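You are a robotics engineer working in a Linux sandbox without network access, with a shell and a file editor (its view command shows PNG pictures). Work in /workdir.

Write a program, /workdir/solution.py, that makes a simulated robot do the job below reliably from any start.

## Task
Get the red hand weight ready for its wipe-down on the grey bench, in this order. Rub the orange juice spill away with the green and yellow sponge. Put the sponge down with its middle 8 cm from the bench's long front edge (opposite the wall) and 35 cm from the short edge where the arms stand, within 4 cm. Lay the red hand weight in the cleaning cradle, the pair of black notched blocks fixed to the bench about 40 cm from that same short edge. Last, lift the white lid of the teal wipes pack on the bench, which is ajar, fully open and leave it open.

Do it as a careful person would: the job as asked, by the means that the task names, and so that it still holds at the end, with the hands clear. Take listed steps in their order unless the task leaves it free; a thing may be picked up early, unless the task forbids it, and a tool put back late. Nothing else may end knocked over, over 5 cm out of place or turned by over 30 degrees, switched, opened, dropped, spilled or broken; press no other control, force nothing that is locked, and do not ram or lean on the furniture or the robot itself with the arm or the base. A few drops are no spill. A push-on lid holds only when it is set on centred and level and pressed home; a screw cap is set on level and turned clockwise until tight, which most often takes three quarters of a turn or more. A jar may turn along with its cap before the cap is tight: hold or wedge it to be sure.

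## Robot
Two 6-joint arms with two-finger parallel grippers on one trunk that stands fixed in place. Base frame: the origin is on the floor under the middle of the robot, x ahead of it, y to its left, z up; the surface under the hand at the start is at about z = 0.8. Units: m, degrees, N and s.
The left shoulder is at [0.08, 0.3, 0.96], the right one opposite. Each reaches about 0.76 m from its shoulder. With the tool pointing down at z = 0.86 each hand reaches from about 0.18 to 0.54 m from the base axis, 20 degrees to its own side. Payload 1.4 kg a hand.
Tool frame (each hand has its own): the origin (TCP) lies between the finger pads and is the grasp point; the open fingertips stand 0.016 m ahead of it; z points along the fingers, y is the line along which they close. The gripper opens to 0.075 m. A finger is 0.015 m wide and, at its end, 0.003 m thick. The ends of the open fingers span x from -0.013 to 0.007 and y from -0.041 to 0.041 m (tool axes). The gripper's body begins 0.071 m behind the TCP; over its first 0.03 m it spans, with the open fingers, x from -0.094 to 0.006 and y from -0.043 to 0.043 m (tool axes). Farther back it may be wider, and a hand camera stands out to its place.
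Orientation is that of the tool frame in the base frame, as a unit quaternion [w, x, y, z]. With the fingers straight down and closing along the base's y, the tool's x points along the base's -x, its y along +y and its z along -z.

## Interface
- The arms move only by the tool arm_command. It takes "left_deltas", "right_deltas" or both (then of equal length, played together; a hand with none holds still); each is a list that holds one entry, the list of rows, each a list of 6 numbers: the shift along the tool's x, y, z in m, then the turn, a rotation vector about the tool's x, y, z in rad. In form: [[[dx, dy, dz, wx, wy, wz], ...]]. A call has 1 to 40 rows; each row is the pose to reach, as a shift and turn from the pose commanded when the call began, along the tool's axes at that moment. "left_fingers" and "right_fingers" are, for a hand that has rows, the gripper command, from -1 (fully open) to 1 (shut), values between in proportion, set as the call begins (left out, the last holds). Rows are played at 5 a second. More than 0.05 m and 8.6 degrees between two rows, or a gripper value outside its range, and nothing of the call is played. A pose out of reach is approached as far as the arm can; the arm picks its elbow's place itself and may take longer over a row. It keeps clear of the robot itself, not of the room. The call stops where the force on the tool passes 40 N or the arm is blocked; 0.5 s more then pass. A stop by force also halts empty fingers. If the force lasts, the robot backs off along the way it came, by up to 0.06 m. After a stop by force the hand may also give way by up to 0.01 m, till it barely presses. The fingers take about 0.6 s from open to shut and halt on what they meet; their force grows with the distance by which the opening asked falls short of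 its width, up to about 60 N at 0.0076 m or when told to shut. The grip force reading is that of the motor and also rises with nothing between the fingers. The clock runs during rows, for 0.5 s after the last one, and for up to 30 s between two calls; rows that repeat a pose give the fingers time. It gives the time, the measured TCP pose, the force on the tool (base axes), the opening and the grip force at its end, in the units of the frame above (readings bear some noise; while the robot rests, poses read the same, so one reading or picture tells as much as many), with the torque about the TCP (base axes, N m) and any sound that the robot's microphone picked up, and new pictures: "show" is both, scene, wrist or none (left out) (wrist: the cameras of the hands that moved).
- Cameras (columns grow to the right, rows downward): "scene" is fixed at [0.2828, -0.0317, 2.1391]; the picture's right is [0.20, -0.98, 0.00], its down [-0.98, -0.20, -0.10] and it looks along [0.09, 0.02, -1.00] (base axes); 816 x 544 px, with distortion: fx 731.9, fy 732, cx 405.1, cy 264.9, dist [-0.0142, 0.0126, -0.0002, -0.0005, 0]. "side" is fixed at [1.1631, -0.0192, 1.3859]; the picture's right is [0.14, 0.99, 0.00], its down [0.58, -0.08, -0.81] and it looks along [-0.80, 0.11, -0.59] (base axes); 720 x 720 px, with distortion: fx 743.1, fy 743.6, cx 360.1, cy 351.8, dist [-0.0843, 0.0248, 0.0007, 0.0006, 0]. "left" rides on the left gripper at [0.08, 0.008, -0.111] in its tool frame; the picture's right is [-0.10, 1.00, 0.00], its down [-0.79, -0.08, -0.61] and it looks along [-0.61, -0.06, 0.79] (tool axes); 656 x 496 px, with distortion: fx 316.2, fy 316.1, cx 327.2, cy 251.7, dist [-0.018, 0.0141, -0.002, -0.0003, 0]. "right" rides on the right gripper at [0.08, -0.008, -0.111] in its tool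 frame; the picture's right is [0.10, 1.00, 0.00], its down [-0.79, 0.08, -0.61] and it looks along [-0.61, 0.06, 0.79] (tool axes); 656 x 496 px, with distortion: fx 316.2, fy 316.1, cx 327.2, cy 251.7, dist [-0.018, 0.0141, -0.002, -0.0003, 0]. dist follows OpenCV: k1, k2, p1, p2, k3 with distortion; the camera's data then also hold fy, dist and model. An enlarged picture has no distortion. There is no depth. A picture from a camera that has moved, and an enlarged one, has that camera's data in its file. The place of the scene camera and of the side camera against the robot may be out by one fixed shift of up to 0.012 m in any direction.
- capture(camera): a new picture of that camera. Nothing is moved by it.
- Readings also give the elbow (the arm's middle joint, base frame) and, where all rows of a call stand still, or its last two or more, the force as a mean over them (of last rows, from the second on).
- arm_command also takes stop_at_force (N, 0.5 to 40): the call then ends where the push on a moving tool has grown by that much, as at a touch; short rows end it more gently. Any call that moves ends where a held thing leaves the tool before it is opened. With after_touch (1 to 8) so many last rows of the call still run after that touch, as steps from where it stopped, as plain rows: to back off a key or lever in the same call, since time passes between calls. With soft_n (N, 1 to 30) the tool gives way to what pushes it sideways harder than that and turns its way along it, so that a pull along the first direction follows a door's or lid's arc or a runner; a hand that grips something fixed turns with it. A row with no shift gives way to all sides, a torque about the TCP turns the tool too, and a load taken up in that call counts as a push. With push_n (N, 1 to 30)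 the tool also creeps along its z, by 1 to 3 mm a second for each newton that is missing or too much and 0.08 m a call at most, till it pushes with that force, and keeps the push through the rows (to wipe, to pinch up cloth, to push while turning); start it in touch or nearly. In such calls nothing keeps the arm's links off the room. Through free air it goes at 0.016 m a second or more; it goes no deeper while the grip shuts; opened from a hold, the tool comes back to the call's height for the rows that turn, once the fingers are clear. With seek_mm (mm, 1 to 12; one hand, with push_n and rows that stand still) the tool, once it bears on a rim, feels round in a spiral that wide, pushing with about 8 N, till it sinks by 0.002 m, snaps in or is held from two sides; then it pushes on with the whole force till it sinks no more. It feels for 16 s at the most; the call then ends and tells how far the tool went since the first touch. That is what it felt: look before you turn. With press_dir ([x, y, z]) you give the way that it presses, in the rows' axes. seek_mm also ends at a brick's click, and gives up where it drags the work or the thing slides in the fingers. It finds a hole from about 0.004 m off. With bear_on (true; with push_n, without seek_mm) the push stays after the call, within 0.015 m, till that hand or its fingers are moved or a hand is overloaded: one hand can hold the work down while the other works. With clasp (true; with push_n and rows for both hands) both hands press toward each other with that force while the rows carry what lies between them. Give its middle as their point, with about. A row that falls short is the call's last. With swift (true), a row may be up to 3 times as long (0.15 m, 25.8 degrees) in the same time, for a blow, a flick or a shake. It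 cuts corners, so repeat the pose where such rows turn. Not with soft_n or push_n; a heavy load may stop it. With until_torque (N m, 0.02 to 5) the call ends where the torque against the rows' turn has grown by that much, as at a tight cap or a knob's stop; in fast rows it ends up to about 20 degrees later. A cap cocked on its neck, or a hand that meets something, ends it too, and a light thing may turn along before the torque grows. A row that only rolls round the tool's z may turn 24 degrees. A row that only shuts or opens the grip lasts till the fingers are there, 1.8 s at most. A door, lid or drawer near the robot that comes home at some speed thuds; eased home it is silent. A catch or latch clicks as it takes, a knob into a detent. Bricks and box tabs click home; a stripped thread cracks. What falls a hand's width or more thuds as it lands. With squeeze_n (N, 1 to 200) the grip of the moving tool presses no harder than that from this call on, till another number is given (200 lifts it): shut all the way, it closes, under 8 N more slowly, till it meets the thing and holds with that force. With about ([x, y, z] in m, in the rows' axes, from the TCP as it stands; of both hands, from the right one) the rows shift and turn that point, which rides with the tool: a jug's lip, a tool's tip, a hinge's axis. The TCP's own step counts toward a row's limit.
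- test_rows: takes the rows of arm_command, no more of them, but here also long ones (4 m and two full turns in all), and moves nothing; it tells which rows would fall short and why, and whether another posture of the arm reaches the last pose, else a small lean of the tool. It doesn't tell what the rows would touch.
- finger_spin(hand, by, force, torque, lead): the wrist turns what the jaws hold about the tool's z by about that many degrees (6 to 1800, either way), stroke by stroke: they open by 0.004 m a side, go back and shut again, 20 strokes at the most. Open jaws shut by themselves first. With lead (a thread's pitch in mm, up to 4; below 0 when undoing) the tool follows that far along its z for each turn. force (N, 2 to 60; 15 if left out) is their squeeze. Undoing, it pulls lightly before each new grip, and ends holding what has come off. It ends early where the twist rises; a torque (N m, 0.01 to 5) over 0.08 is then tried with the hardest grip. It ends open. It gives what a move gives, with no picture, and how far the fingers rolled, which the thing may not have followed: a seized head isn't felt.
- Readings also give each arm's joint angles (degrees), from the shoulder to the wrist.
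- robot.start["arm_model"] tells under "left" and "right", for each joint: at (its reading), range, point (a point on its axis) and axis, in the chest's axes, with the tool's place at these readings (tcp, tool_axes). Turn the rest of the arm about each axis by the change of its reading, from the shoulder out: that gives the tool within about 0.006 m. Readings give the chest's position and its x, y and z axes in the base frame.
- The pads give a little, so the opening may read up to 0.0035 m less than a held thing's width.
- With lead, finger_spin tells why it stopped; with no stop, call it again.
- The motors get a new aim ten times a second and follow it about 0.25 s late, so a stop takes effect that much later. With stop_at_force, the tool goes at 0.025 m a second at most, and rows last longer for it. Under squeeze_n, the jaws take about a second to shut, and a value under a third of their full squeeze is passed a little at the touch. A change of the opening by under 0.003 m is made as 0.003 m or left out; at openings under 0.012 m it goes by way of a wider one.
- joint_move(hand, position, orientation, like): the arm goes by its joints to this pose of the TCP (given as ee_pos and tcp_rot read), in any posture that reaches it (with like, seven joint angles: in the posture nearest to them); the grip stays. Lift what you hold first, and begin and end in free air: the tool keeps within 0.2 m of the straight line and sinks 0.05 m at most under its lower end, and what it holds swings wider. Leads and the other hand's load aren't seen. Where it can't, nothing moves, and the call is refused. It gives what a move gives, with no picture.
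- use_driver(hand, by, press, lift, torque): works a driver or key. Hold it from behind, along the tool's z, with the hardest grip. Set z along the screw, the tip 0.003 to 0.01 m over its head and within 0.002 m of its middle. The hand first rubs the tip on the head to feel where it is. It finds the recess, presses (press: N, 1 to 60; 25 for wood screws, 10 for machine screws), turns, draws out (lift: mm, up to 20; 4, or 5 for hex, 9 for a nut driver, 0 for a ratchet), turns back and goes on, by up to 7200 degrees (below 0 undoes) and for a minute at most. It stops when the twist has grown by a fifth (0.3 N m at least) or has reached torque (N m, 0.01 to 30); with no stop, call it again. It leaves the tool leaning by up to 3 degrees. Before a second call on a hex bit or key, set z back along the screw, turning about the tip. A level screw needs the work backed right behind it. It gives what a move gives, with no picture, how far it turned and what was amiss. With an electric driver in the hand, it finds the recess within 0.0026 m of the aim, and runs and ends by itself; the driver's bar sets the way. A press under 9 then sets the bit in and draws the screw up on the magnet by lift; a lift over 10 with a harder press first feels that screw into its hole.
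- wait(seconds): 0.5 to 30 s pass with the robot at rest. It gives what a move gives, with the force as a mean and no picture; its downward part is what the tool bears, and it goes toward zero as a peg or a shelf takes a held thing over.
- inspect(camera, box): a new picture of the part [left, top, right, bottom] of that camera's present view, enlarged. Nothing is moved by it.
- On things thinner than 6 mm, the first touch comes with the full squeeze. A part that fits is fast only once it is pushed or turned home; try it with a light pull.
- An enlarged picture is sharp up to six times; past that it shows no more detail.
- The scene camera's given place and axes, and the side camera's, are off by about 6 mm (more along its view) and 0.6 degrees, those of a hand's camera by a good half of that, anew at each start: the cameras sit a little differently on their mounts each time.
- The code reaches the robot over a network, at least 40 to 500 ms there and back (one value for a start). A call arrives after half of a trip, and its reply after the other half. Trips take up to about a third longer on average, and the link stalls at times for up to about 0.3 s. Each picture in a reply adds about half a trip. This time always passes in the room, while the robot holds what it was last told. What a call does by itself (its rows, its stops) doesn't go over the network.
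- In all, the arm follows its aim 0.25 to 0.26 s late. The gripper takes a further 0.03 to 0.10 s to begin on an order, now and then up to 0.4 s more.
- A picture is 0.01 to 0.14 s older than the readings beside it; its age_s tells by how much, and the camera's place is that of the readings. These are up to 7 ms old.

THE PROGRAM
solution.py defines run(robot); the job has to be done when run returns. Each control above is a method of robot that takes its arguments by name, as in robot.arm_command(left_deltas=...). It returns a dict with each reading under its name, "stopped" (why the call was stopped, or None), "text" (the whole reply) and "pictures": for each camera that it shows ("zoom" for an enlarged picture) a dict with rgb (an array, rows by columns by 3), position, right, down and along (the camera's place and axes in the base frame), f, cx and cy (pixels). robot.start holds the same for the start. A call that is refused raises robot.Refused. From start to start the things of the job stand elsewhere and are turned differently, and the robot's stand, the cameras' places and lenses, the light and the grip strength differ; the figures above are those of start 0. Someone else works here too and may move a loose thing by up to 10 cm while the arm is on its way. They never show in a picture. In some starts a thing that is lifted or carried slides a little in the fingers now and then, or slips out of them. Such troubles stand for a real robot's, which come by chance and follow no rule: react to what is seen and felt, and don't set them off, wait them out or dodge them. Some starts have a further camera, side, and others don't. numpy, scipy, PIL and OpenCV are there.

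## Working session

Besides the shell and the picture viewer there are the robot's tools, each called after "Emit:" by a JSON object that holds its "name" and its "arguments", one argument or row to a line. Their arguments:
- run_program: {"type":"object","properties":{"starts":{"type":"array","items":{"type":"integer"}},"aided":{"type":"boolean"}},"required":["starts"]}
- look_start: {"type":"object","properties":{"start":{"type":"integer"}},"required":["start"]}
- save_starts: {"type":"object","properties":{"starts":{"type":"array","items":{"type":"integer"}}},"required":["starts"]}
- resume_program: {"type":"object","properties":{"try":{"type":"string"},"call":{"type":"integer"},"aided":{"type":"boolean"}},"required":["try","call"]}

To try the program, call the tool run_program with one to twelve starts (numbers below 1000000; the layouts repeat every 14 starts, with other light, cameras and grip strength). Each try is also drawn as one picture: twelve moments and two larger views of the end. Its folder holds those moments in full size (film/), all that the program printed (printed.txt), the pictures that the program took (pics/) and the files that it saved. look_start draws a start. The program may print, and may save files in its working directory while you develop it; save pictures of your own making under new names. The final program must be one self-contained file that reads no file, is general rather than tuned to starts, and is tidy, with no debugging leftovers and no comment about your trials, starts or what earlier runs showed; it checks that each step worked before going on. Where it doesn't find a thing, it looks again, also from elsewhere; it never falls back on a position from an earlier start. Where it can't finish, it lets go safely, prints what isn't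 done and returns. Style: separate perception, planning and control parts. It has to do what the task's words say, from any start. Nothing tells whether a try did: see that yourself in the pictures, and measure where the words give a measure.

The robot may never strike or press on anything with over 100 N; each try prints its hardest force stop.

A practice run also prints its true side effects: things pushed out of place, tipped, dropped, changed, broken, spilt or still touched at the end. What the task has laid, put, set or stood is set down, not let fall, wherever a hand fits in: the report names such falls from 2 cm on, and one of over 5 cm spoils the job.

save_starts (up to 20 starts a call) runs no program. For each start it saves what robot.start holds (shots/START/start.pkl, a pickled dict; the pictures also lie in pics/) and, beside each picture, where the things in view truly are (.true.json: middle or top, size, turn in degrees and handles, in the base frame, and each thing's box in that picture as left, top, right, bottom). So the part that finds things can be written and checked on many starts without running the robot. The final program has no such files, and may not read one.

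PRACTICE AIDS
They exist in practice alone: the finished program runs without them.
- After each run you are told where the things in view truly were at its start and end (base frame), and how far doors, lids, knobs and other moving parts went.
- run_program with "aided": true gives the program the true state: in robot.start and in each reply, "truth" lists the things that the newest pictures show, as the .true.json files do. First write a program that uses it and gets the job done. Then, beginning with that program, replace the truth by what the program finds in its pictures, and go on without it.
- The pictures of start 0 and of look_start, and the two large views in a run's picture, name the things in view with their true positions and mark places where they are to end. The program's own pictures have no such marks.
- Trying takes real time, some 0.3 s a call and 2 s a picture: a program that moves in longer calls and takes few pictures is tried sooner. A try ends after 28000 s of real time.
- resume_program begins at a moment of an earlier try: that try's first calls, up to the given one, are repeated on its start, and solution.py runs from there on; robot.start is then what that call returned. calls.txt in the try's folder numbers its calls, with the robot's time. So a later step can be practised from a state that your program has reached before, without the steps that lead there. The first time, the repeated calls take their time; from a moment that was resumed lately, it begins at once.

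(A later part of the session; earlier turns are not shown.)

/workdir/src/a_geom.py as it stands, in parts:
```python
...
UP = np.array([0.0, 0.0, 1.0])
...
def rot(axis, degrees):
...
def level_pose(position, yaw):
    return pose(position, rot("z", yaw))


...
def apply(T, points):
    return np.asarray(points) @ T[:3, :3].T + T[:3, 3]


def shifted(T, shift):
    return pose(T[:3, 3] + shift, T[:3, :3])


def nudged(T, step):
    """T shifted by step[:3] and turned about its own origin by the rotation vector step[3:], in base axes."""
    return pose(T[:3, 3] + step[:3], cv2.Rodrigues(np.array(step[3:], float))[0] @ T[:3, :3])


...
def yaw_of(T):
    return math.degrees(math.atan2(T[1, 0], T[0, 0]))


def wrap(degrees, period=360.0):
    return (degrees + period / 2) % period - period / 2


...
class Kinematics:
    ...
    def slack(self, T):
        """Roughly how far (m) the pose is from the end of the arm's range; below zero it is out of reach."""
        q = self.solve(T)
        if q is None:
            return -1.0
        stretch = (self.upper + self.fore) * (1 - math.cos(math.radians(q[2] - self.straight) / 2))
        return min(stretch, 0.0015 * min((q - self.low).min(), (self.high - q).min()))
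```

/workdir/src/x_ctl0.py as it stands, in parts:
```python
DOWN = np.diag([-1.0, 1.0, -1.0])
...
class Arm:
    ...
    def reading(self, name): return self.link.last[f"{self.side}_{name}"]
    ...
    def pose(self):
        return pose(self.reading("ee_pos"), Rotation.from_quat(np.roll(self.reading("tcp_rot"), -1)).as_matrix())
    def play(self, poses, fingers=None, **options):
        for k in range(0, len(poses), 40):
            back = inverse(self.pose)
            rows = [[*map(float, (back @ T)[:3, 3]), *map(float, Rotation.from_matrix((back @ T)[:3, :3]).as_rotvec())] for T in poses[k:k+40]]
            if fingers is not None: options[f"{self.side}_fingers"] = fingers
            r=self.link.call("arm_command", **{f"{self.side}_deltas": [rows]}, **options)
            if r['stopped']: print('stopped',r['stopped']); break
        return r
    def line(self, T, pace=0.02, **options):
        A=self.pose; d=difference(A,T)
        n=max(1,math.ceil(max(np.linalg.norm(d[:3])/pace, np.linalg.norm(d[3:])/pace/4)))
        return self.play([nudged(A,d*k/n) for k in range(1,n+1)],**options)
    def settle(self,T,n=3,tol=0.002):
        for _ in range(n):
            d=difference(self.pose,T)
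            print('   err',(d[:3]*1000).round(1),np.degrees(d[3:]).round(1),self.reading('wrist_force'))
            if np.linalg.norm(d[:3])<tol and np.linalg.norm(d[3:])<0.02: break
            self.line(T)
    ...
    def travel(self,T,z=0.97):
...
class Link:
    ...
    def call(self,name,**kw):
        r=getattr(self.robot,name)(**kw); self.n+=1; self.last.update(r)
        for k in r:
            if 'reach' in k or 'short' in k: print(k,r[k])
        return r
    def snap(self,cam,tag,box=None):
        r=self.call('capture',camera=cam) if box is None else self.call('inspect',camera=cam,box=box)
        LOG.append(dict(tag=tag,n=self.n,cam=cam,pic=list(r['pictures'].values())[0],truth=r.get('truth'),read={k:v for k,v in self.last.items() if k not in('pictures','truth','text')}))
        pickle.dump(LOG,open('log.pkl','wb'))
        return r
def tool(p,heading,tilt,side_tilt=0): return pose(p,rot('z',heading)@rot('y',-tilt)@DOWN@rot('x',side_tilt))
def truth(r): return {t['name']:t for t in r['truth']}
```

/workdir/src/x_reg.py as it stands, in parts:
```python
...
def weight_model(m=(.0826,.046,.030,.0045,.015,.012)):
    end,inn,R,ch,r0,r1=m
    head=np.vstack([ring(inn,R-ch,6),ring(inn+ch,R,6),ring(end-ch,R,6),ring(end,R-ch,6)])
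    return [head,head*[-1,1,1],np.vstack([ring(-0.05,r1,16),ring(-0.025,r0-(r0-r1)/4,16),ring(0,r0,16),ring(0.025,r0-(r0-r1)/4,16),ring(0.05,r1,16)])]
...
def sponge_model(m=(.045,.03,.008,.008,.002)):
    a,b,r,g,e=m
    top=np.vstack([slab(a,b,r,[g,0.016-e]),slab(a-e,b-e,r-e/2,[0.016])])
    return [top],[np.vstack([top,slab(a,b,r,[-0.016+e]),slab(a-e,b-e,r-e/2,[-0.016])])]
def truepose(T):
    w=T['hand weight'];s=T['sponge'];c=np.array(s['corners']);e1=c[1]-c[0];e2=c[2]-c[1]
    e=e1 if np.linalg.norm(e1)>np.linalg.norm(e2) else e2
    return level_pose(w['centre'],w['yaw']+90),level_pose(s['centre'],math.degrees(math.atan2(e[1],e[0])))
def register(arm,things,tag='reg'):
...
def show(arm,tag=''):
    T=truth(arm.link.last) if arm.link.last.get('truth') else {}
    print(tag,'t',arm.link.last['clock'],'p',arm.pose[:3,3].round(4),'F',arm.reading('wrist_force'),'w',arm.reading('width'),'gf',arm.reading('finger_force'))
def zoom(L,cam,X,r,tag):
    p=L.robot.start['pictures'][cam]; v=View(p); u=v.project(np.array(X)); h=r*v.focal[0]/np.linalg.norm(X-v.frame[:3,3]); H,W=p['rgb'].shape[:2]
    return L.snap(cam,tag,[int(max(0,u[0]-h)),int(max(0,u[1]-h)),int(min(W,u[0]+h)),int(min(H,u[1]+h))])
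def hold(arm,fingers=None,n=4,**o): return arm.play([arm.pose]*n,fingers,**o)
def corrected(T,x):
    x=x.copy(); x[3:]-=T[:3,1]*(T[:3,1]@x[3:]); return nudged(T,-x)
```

```bash
cd /workdir; cat > src/x_e4.py <<'E'
def run(robot):
    L=Link(robot); l,r=Arm(L,'left'),Arm(L,'right'); T=truth(robot.start); W,S=truepose(T)
    c=np.array(T['right cleaning cradle']['top']); lid=T['bench wipes pack lid']
    l.line(shifted(l.pose,0.04*UP)); r.line(shifted(r.pose,0.03*UP))
    r.travel(tool([0.3,-0.3,1.02],0,20),1.0)
    if S[0,3]>0.6:
        h=wrap(yaw_of(S)+90,180); th=35
        F=level_pose([S[0,3],S[1,3],0.8],h)
        G=tool(apply(F,[-0.03-0.014-0.012,0.033,0.026]),h,th); print('slack',l.kin.slack(G))
        H=shifted(tool(S[:3,3]+0.03*UP,h,th),-0.06*G[:3,2])
        l.travel(H); l.settle(H)
        g,sm=sponge_model(); things=[(['green'],[apply(S,p) for p in g]),(['green','yellow'],[apply(S,p) for p in sm])]
        x=register(l,things); hold(l,1)
        l.line(corrected(shifted(G,0.03*UP),x)); l.line(corrected(G,x),0.01); l.settle(corrected(G,x))
        piv=apply(F,[0,-0.024,0]); p0=apply(F,[-0.03-0.014,0.033,0.026])
        path=[corrected(tool(piv+rot('z',-a)@(p0-piv),h-a*0.5,th),x) for a in range(0,56,4)]
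        l.play(path); show(l,'pushed'); print(truth(zoom(L,'side',G[:3,3],0.15,'at')).get('sponge'))
        l.line(shifted(l.pose,-0.05*l.pose[:3,2])); hold(l,-1)
    l.travel(tool([0.3,0.5,1.0],40,20))
    if W[1,3]<0.06:
        h=wrap(yaw_of(W),180); G=tool(W[:3,3],h,25); print('slack',r.kin.slack(G))
        H=shifted(G,-0.08*G[:3,2]+0.03*G[:3,0]); r.travel(H); r.settle(H)
        things=[(['red'],[apply(W,p) for p in weight_model()])]
        x=register(r,things); G1=corrected(G,x); r.settle(shifted(G1,-0.05*G[:3,2])); r.line(G1,0.01); r.settle(G1)
        hold(r,1,6); show(r,'closed'); r.line(shifted(r.pose,0.09*UP),0.01); show(r,'up'); L.snap('right','held')
        P=pose(c+[0,0,0.026],rot('y',-50)@rot('z',90)@rot('y',-25)@DOWN); print('slack',r.kin.slack(P))
        P1=nudged(shifted(P,0.06*UP),-x*[1,1,1,0,0,0]); r.travel(P1,0.96); r.settle(P1); print(truth(zoom(L,'side',c,0.15,'c')).get('hand weight')); L.snap('right','over'); zoom(L,'scene',c,0.15,'c')
        for k in range(14):
            r.line(shifted(r.pose,-0.01*UP),0.004); show(r,'down')
            if r.reading('wrist_force')[2]>1: break
        print(truth(zoom(L,'side',c,0.15,'c')).get('hand weight')); L.snap('right','down')
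        hold(r,-0.15,5); show(r,'open'); r.line(shifted(r.pose,-0.07*r.pose[:3,2]),0.01); print(truth(zoom(L,'side',c,0.15,'c')).get('hand weight'))
    piv=np.array(lid['pivot'])
    def at(a,rad,tilt,back=0):
        X=tool(piv+rot('y',a)@[-rad,0,0],0,tilt); return shifted(X,-(0.016+back)*X[:3,2])
    H=at(20,0.06,58,0.07); print('slack',r.kin.slack(H),r.kin.slack(at(20,0.06,58)),r.kin.slack(at(145,0.06,35)))
    r.travel(H); hold(r,1); r.settle(H); L.snap('right','lid')
    r.line(at(18,0.06,58),0.008); r.settle(at(18,0.06,58)); L.snap('right','lid')
    for a0 in (18,50,82,114,130):
        a1=a0+(32 if a0<100 else 16)
        r.play([at(a,0.06,58-23*(a-18)/128) for a in np.linspace(a0,a1,7)[1:]]); show(r,f'lid {a1}')
        t=truth(zoom(L,'side',piv,0.15,'lid')); print(t.get('bench wipes pack lid',{}).get('now'),t.get('wipes pack',{}).get('centre'))
    r.line(shifted(r.pose,0.06*UP)); r.travel(tool([0.3,-0.3,1.02],0,20),1.0); L.call('wait',seconds=3); zoom(L,'scene',piv,0.15,'lid')
E
cat src/a_geom.py src/b_see.py src/x_ctl0.py src/x_reg.py src/x_e4.py > solution.py
```

```text
(no output)
```

Emit:
{"name": "run_program", "arguments": {
  "starts": [9,10],
  "aided": true
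}}

```text
start 9: the program ran to its end; ended at 82 s after 51 calls; force stops 0; side effects: sponge was laid on the spill, not wiped over it; picture: runs/007_start9/film.png
truly, at the start (base frame, m): sponge middle [0.386, 0.164, 0.816]; cleaning bench top top [0.98, -0.14, 0.8], turned 90.0 degrees; hand weight middle [0.42, 0.05, 0.826], turned 90.0 degrees; right cleaning cradle top [0.68, -0.16, 0.804], turned 90.0 degrees; bench wipes pack lid middle [0.437, -0.145, 0.873], turned to 30.0 degrees (shut 0.0, open 150.0); paper cup middle [0.36, -0.43, 0.856], turned 90.0 degrees; dial middle [0.48, -0.43, 0.848], turned to 0.0 degrees (shut 0.0, open 355.0); wet wipe middle [0.43, -0.145, 0.834], its own corners [[0.448, -0.065, 0.833], [0.412, -0.065, 0.834], [0.412, -0.225, 0.834], [0.448, -0.225, 0.833]], 39% lying open; wipes pack middle [0.43, -0.145, 0.823], turned 180.0 degrees; kitchen timer middle [0.48, -0.43, 0.817], turned -180.0 degrees; kitchen scale tare button middle [0.745, -0.314, 0.819], slid to -0.0 (shut 0.0, open 0.002); right bench drawer middle [0.577, 0.07, 0.66], slid to 0.0 (shut 0.0, open 0.36); kitchen scale middle [0.8, -0.4, 0.809], turned 180.0 degrees
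truly, at the end (base frame, m): sponge middle [0.386, 0.164, 0.816]; cleaning bench top top [0.98, -0.14, 0.8], turned 90.0 degrees; hand weight middle [0.677, -0.17, 0.833], turned 179.0 degrees; right cleaning cradle top [0.68, -0.16, 0.804], turned 90.0 degrees; bench wipes pack lid middle [0.5, -0.145, 0.871], turned to 138.6 degrees (shut 0.0, open 150.0); paper cup middle [0.36, -0.43, 0.856], turned 90.0 degrees; wet wipe middle [0.431, -0.145, 0.834], its own corners [[0.449, -0.065, 0.833], [0.413, -0.065, 0.834], [0.413, -0.225, 0.834], [0.449, -0.225, 0.833]], 39% lying open; dial middle [0.48, -0.43, 0.848], turned to 0.0 degrees (shut 0.0, open 355.0); wipes pack middle [0.431, -0.145, 0.823], turned 180.0 degrees; kitchen timer middle [0.48, -0.43, 0.817], turned -180.0 degrees
truly, parts that move: bench wipes pack lid turns from 0 (shut) to 150 (open) degrees: 30 at the start, 30 to 138.6 on the way, 138.6 at the end; dial turns from 0 (shut) to 355 (open) degrees: 0 at the start, 0 to 0 on the way, 0 at the end; kitchen scale tare button slides from 0 (shut) to 2 (open) mm: -0 at the start, -0 to -0 on the way, -0 at the end; right bench drawer slides from 0 (shut) to 360 (open) mm: 0 at the start, 0 to 0 on the way, 0 at the end
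 -2.1, 1.4]
   err [-0.8 -0.5 -0.4] [-0.3  0.2  0.2] [3.7, 3.6, 0.2]
reg reg 180 [3.9 8.1 0.4] [-0.5 -2.6  1. ] 0.48 1.45
   err [ 35.1  -8.6 -15.2] [ 0.2  0.2 -0.8] [3.7, 3.6, 0.2]
   err [3.8 1.2 2.1] [ 0.4 -0.  -0.2] [-5.9, -7.9, -1.4]
   err [-0.6 -0.5  1.2] [-0.   0.3 -0.2] [-5.4, -5.9, -0.4]
   err [ 0.4  1.7 -3.4] [ 0.2 -0.3  0.2] [-0.9, -0.2, 0.1]
   err [-1.9 -1.4 -2.4] [-0.5  0.3  0.1] [-2.6, -0.8, 0.6]
   err [-1.3 -1.1 -0.9] [-0.2  0.2  0. ] [-1.4, -1.8, 1.5]
closed t 23.2 p [0.418  0.0461 0.827 ] F [-1.4, -1.1, 1.2] w 0.0292 gf 55.2
up t 25.7 p [0.4033 0.0334 0.8761] F [-6.1, -7.2, -11.0] w 0.0292 gf 55.9
slack 0.05451783449248651
stopped stopped in row 27 (right hand): the arm was blocked; the commanded pose is now the measured one
   err [33.7  3.6 43.3] [ -1.4 -12.    2.6] [1.4, 1.1, -0.9]
   err [28.3  3.2 41.7] [ 0.  -9.4  0.5] [-4.7, -1.1, -3.1]
   err [18.9  2.4 34. ] [ 1.5 -5.5 -0.5] [-7.5, -2.5, -6.6]
stopped stopped in row 2 (right hand): the arm was blocked; the commanded pose is now the measured one
{'name': 'hand weight', 'centre': [0.649, -0.169, 0.845], 'size': [0.06, 0.164, 0.052], 'yaw': 179.0, 'tilt': 42, 'foot_top_z': [0.805, 0.885]}
down t 39.9 p [ 0.6509 -0.1728  0.8432] F [-8.8, -2.2, 3.0] w 0.0296 gf 55.6
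{'name': 'hand weight', 'centre': [0.65, -0.169, 0.845], 'size': [0.06, 0.164, 0.052], 'yaw': 179.0, 'tilt': 43, 'foot_top_z': [0.805, 0.885]}
open t 42.7 p [ 0.6626 -0.1706  0.8561] F [-3.3, -0.5, 1.8] w 0.0437 gf 0.1
{'name': 'hand weight', 'centre': [0.677, -0.17, 0.833], 'size': [0.06, 0.164, 0.052], 'yaw': 179.0, 'tilt': 16, 'foot_top_z': [0.8, 0.866]}
slack 0.03878700224983583 0.04371371386793568 0.09342053120285833
   err [-0.3  2.1 -5.7] [-0.4  0.6 -0.5] [0.1, -0.8, 0.6]
   err [0.4 2.3 1.1] [ 0.5 -0.2 -0.1] [-1.4, -1.3, 3.4]
   err [1.3 0.2 2.1] [-0.1 -0.4  0.1] [-0.6, -4.3, -0.4]
   err [ 2.1 -0.6 -2.2] [0.2 0.2 0.4] [-2.6, 0.6, 3.9]
   err [-0.5  0.5 -0.8] [-0.1 -0.  -0.1] [-1.3, 1.4, 0.1]
lid 50 t 62.2 p [ 0.4166 -0.144   0.9069] F [-3.3, -1.1, 0.1] w 0.0 gf 28.1
58.0 [0.431, -0.145, 0.823]
lid 82 t 64.6 p [ 0.4473 -0.1449  0.9214] F [-5.4, -1.8, -2.6] w 0.0 gf 27.8
81.9 [0.431, -0.145, 0.823]
lid 114 t 67.1 p [ 0.4799 -0.1445  0.9188] F [-3.7, -1.7, -0.3] w 0.0 gf 27.3
108.6 [0.431, -0.145, 0.823]
lid 130 t 69.6 p [ 0.4982 -0.1459  0.9079] F [-4.2, -0.3, -1.4] w 0.0 gf 28.1
126.2 [0.431, -0.145, 0.823]
lid 146 t 72.0 p [ 0.5059 -0.1438  0.8962] F [-5.4, -1.5, 0.2] w 0.0 gf 27.8
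138.6 [0.431, -0.145, 0.823]

start 10: the program ran to its end; ended at 59 s after 38 calls; force stops 0; side effects: sponge was laid on the spill, not wiped over it; picture: runs/007_start10/film.png
truly, at the start (base frame, m): sponge middle [0.68, 0.262, 0.816]; hand weight middle [0.476, 0.274, 0.826], turned 13.0 degrees; right cleaning cradle top [0.73, -0.06, 0.804], turned 90.0 degrees; bench wipes pack lid middle [0.487, -0.045, 0.873], turned to 30.0 degrees (shut 0.0, open 150.0); paper cup middle [0.41, -0.33, 0.856], turned 90.0 degrees; dial middle [0.53, -0.33, 0.848], turned to 0.0 degrees (shut 0.0, open 355.0); kitchen timer middle [0.53, -0.33, 0.817], turned -180.0 degrees; wet wipe middle [0.48, -0.045, 0.834], its own corners [[0.498, 0.035, 0.833], [0.462, 0.035, 0.834], [0.462, -0.125, 0.834], [0.498, -0.125, 0.833]], 39% lying open; wipes pack middle [0.48, -0.045, 0.823], turned 180.0 degrees; right bench drawer middle [0.627, 0.17, 0.66], slid to 0.0 (shut 0.0, open 0.36)
truly, at the end (base frame, m): sponge middle [0.704, 0.256, 0.816]; hand weight middle [0.476, 0.274, 0.826], turned 13.0 degrees; right cleaning cradle top [0.73, -0.06, 0.804], turned 90.0 degrees; bench wipes pack lid middle [0.558, -0.044, 0.865], turned to 149.8 degrees (shut 0.0, open 150.0); paper cup middle [0.41, -0.33, 0.856], turned 90.0 degrees; dial middle [0.53, -0.33, 0.848], turned to 0.0 degrees (shut 0.0, open 355.0); kitchen timer middle [0.53, -0.33, 0.817], turned -180.0 degrees; wet wipe middle [0.485, -0.045, 0.834], its own corners [[0.502, 0.035, 0.833], [0.466, 0.035, 0.834], [0.468, -0.125, 0.834], [0.504, -0.125, 0.833]], 39% lying open; wipes pack middle [0.485, -0.045, 0.823], turned -179.0 degrees
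truly, parts that move: bench wipes pack lid turns from 0 (shut) to 150 (open) degrees: 30 at the start, 30 to 149.8 on the way, 149.8 at the end; dial turns from 0 (shut) to 355 (open) degrees: 0 at the start, 0 to 0 on the way, 0 at the end; right bench drawer slides from 0 (shut) to 360 (open) mm: 0 at the start, 0 to 0 on the way, 0 at the end; kitchen scale tare button slides from 0 (shut) to 2 (open) mm: -0 at the start, -0 to -0 on the way, -0 at the end
slack 0.06790045148107304
   err [ -2.9  -2.  -16.7] [0.1 1.7 0.2] [-1.9, -0.1, 0.3]
   err [-0.9 -0.6  2.3] [ 0.  -0.5 -0.2] [9.7, -1.6, 2.0]
   err [ 2.7 -0.5 10.9] [-0.  -1.2 -0.2] [6.2, -0.6, 0.6]
reg reg 379 [  7.9   7.  -17. ] [-0.2  1.4 -1.3] 0.42 1.0
   err [ -4.    0.2 -14.1] [0.1 1.8 0. ] [1.8, -0.4, 1.9]
   err [ 0.5 -0.2  0.6] [0.1 0.1 0.1] [-2.2, 0.4, 0.3]
pushed t 19.5 p [0.6883 0.3047 0.8514] F [-0.8, 0.6, 2.0] w 0.0 gf 42.0
{'name': 'sponge', 'centre': [0.702, 0.257, 0.818], 'corners': [[0.654, 0.232, 0.829], [0.709, 0.203, 0.81], [0.751, 0.282, 0.808], [0.695, 0.311, 0.825]], 'top_z': 0.838}
slack 0.07064116073684305 0.07848626056203528 0.039713076077724396
   err [-0.7 -0.7 -4.3] [-0.7  0.2 -0.1] [0.2, -0.2, 1.7]
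   err [-0.   0.9  1. ] [ 0.1 -0.2  0.2] [0.3, -1.4, 1.1]
   err [ 3.3  0.2 -0.8] [0.6 0.2 0.1] [-2.0, 1.3, 1.3]
   err [0.4 0.4 0.8] [0.3 0.2 0. ] [-4.5, -3.5, 1.4]
lid 50 t 41.1 p [ 0.4673 -0.0447  0.9068] F [-1.0, -1.1, -0.1] w 0.0 gf 43.3
59.5 [0.485, -0.045, 0.823]
lid 82 t 43.1 p [ 0.4965 -0.0444  0.9194] F [-5.3, -2.8, -1.1] w 0.0 gf 43.4
81.9 [0.485, -0.045, 0.823]
lid 114 t 45.1 p [ 0.5319 -0.0445  0.9181] F [-5.9, -3.0, -0.8] w 0.0 gf 43.1
115.1 [0.485, -0.045, 0.823]
lid 130 t 47.1 p [ 0.5455 -0.0445  0.909 ] F [-4.7, -1.8, 0.7] w 0.0 gf 42.7
131.8 [0.485, -0.045, 0.823]
lid 146 t 49.1 p [ 0.5577 -0.0452  0.8967] F [-5.0, -2.7, -1.3] w 0.0 gf 43.1
149.7 [0.485, -0.045, 0.823]
```

```bash
cd /workdir; ls; ls src dev runs; cat src/a_geom.py; cat src/b_see.py
```

```text
dev
pics
runs
shots
solution.py
src
start0
dev:
col.py
fit1.py
fit2.py
lib.py
m1.png
m2.png
m3.png
mont.py
reach.py
reach2.py
seg.py
tab.py

runs:
002_start0
003_start0
003_start8
004_start8
005_start8
006_start6
007_start10
007_start9

src:
a_geom.py
b_see.py
x_ctl0.py
x_e1.py
x_e2.py
x_e3.py
x_e4.py
x_reg.py
import itertools
import math

import cv2
import numpy as np
from scipy.optimize import least_squares
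from scipy.spatial.transform import Rotation

UP = np.array([0.0, 0.0, 1.0])
BENCH_Z = 0.8


# ---------------------------------------------------------------- geometry

def rot(axis, degrees):
    c, s = math.cos(math.radians(degrees)), math.sin(math.radians(degrees))
    if axis == "x":
        return np.array([[1, 0, 0], [0, c, -s], [0, s, c]])
    if axis == "y":
        return np.array([[c, 0, s], [0, 1, 0], [-s, 0, c]])
    return np.array([[c, -s, 0], [s, c, 0], [0, 0, 1]])


def pose(position=(0, 0, 0), rotation=None):
    T = np.eye(4)
    T[:3, 3] = position
    if rotation is not None:
        T[:3, :3] = rotation
    return T


def level_pose(position, yaw):
    return pose(position, rot("z", yaw))


def inverse(T):
    return pose(-T[:3, :3].T @ T[:3, 3], T[:3, :3].T)


def apply(T, points):
    return np.asarray(points) @ T[:3, :3].T + T[:3, 3]


def shifted(T, shift):
    return pose(T[:3, 3] + shift, T[:3, :3])


def nudged(T, step):
    """T shifted by step[:3] and turned about its own origin by the rotation vector step[3:], in base axes."""
    return pose(T[:3, 3] + step[:3], cv2.Rodrigues(np.array(step[3:], float))[0] @ T[:3, :3])


def difference(A, B):
    """The step that nudges A onto B."""
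    return np.r_[B[:3, 3] - A[:3, 3], Rotation.from_matrix(B[:3, :3] @ A[:3, :3].T).as_rotvec()]


def yaw_of(T):
    return math.degrees(math.atan2(T[1, 0], T[0, 0]))


def wrap(degrees, period=360.0):
    return (degrees + period / 2) % period - period / 2


def grid(xs, ys, zs):
    return np.array(list(itertools.product(xs, ys, zs)), float)


class Kinematics:
    """Closed-form model of one arm. Joints: pan, shoulder, elbow, pitch, swing, roll (degrees)."""

    def __init__(self, start, side):
        model = start["arm_model"][side]
        chest = pose(start["chest position"], np.array(start["chest axes"]).T)
        p = apply(chest, model["point"])
        tool = chest @ pose(model["tcp"], np.array(model["tool_axes"]).T)
        swing_axis = chest[:3, :3] @ model["axis"][5]
        wrist = p[5] + swing_axis * ((p[6] - p[5]) @ swing_axis)
        self.base = np.array([p[0, 0], p[0, 1], p[1, 2]])
        self.lead = np.linalg.norm(p[1] - self.base)
        self.upper, self.fore, self.drop = (np.linalg.norm(b - a) for a, b in ((p[1], p[3]), (p[3], p[4]), (p[4], wrist)))
        bend = math.degrees(math.acos((p[3] - p[1]) @ (p[4] - p[3]) / self.upper / self.fore))
        self.straight = model["at"][3] - bend
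        self.tip = tool[:3, :3].T @ (tool[:3, 3] - wrist)
        span = np.array(model["range"])
        self.low = np.array([-140, span[1, 0], self.straight, span[4, 0], span[5, 0] - 90, span[6, 0]])
        self.high = np.array([140, span[1, 1], span[3, 1], span[4, 1], span[5, 1] - 90, span[6, 1]])

    def forward(self, q):
        slopes = np.radians([q[1], q[1] + q[2] - self.straight, q[1] + q[2] + q[3]])
        lengths = np.array([self.upper, self.fore, self.drop])
        wrist = self.base + rot("z", q[0]) @ [self.lead + lengths @ np.sin(slopes), 0, lengths @ np.cos(slopes)]
        R = rot("z", q[0]) @ rot("y", q[1] + q[2] + q[3]) @ rot("x", q[4]) @ rot("z", q[5])
        return pose(wrist + R @ self.tip, R)

    def solve(self, T):
        """Joint angles for a tool pose, or None where it is too far away."""
        w = T[:3, 3] - T[:3, :3] @ self.tip - self.base
        pan = math.degrees(math.atan2(w[1], w[0]))
        M = rot("z", -pan) @ T[:3, :3]
        pitch = math.atan2(M[0, 2], M[2, 2]) % (2 * math.pi)
        out = math.hypot(w[0], w[1]) - self.lead - self.drop * math.sin(pitch)
        up = w[2] - self.drop * math.cos(pitch)
        cosine = (out ** 2 + up ** 2 - self.upper ** 2 - self.fore ** 2) / (2 * self.upper * self.fore)
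        if abs(cosine) > 1:
            return None
        bend = math.acos(cosine)
        shoulder = math.atan2(out, up) - math.atan2(self.fore * math.sin(bend), self.upper + self.fore * cosine)
        shoulder, elbow = math.degrees(shoulder), math.degrees(bend) + self.straight
        swing = -math.degrees(math.asin(min(1.0, max(-1.0, M[1, 2]))))
        return np.array([pan, shoulder, elbow, math.degrees(pitch) - shoulder - elbow, swing,
                         math.degrees(math.atan2(M[1, 0], M[1, 1]))])

    def slack(self, T):
        """Roughly how far (m) the pose is from the end of the arm's range; below zero it is out of reach."""
        q = self.solve(T)
        if q is None:
            return -1.0
        stretch = (self.upper + self.fore) * (1 - math.cos(math.radians(q[2] - self.straight) / 2))
        return min(stretch, 0.0015 * min((q - self.low).min(), (self.high - q).min()))


# ---------------------------------------------------------------- perception: pictures and outlines

# name: hue range (degrees), least saturation, least chroma as a share of the bench's brightness
COLOURS = {
    "red": (-22, 13, 0.45, 0.20),
    "orange": (15, 42, 0.16, 0.14),
    "yellow": (36, 75, 0.33, 0.09),
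    "green": (75, 165, 0.11, 0.06),
    "teal": (168, 202, 0.38, 0.20),
}


class View:
    """One picture, undistorted and white-balanced, with its camera."""

    def __init__(self, picture):
        axes = np.column_stack([picture["right"], picture["down"], picture["along"]])
        self.frame = pose(picture["position"], Rotation.from_matrix(axes).as_matrix())
        self.focal = np.array([picture["f"], picture.get("fy", picture["f"])], float)
        self.centre = np.array([picture["cx"], picture["cy"]], float)
        rgb = np.asarray(picture["rgb"], np.float32)
        self.valid = np.ones(rgb.shape[:2], np.uint8)
        if picture.get("dist") is not None:
            K = np.array([[self.focal[0], 0, self.centre[0]], [0, self.focal[1], self.centre[1]], [0, 0, 1]])
            maps = cv2.initUndistortRectifyMap(K, np.array(picture["dist"], float), None, K, rgb.shape[1::-1], cv2.CV_32FC1)
            rgb = cv2.remap(rgb, *maps, cv2.INTER_LINEAR, borderMode=cv2.BORDER_REPLICATE)
            self.valid = cv2.remap(self.valid, *maps, cv2.INTER_NEAREST)
        rgb = cv2.GaussianBlur(rgb, (0, 0), 0.9)
        sample = rgb[::4, ::4].reshape(-1, 3)
        grey = sample[np.ptp(sample, axis=1) < 0.3 * sample.max(axis=1)]
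        level = grey.mean(axis=1)
        low, high = np.percentile(level, [70, 92])
        self.rgb = rgb / np.median(grey[(level >= low) & (level <= high)], axis=0).astype(np.float32)
        self.hue, self.saturation, self.value = cv2.split(cv2.cvtColor(self.rgb, cv2.COLOR_RGB2HSV))

    def project(self, points, frame=None):
        local = apply(inverse(self.frame if frame is None else frame), points)
        return local[..., :2] / np.maximum(local[..., 2:], 0.01) * self.focal + self.centre

    def on_plane(self, pixels, z):
        pixels = np.asarray(pixels, float)
        rays = np.concatenate([(pixels - self.centre) / self.focal, np.ones_like(pixels[..., :1])], -1) @ self.frame[:3, :3].T
        return self.frame[:3, 3] + rays * (z - self.frame[2, 3]) / np.minimum(rays[..., 2:], -1e-3)

    def mask(self, *colours):
        found = np.zeros(self.valid.shape, bool)
        for name in colours:
            if name == "black":
                found |= self.value < 0.42
                continue
            low, high, saturation, chroma = COLOURS[name]
            found |= (((self.hue - low) % 360 <= high - low) & (self.saturation > saturation)
                      & (self.saturation * self.value > chroma))
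        return cv2.morphologyEx(found.astype(np.uint8) & self.valid, cv2.MORPH_OPEN, np.ones((3, 3), np.uint8))

    def paint(self, parts, frame=None):
        """The pixels that convex parts (arrays of points in the base frame) would cover."""
        canvas = np.zeros(self.valid.shape, np.uint8)
        for part in parts:
            corners = np.clip(self.project(part, frame), -1e4, 1e4)
            cv2.fillConvexPoly(canvas, cv2.convexHull(np.round(corners).astype(np.int32)), 1)
        return canvas


def grown(mask, pixels):
    return cv2.dilate(mask, cv2.getStructuringElement(cv2.MORPH_ELLIPSE, (2 * pixels + 1,) * 2))


def blobs(mask, least=25):
    """The mask's connected pieces with their holes filled, largest first."""
    contours = cv2.findContours(mask, cv2.RETR_EXTERNAL, cv2.CHAIN_APPROX_SIMPLE)[0]
    for contour in sorted(contours, key=cv2.contourArea, reverse=True):
        if cv2.contourArea(contour) >= least:
            yield cv2.drawContours(np.zeros_like(mask), [contour], -1, 1, cv2.FILLED)


def outline(view, mask, hidden=None, most=220):
    """Points on the mask's border, but for those where the picture ends or something stands in front."""
    blind = 1 - view.valid
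    blind[[0, -1]] = 1
    blind[:, [0, -1]] = 1
    blind = grown(blind if hidden is None else blind | hidden, 3)
    contours = cv2.findContours(mask, cv2.RETR_EXTERNAL, cv2.CHAIN_APPROX_NONE)[0]
    points = np.vstack([c[:, 0] for c in contours] + [np.zeros((0, 2), int)])
    points = points[blind[points[:, 1], points[:, 0]] == 0]
    return points[::len(points) // most + 1].astype(float)


def outline_misfit(view, points, parts, frame=None):
    """Signed distances (pixels) from outline points to the silhouette of convex parts."""
    distances = []
    for part in parts:
        corners = view.project(part, frame)
        corners = corners[cv2.convexHull(corners.astype(np.float32), returnPoints=False)[:, 0]]
        edges = np.roll(corners, -1, axis=0) - corners
        normals = edges[:, ::-1] * [1, -1] / (np.linalg.norm(edges, axis=1, keepdims=True) + 1e-9)
        distances.append((points @ normals.T - (corners * normals).sum(axis=1)).max(axis=1))
    return np.min(distances, axis=0) + 0.5
```

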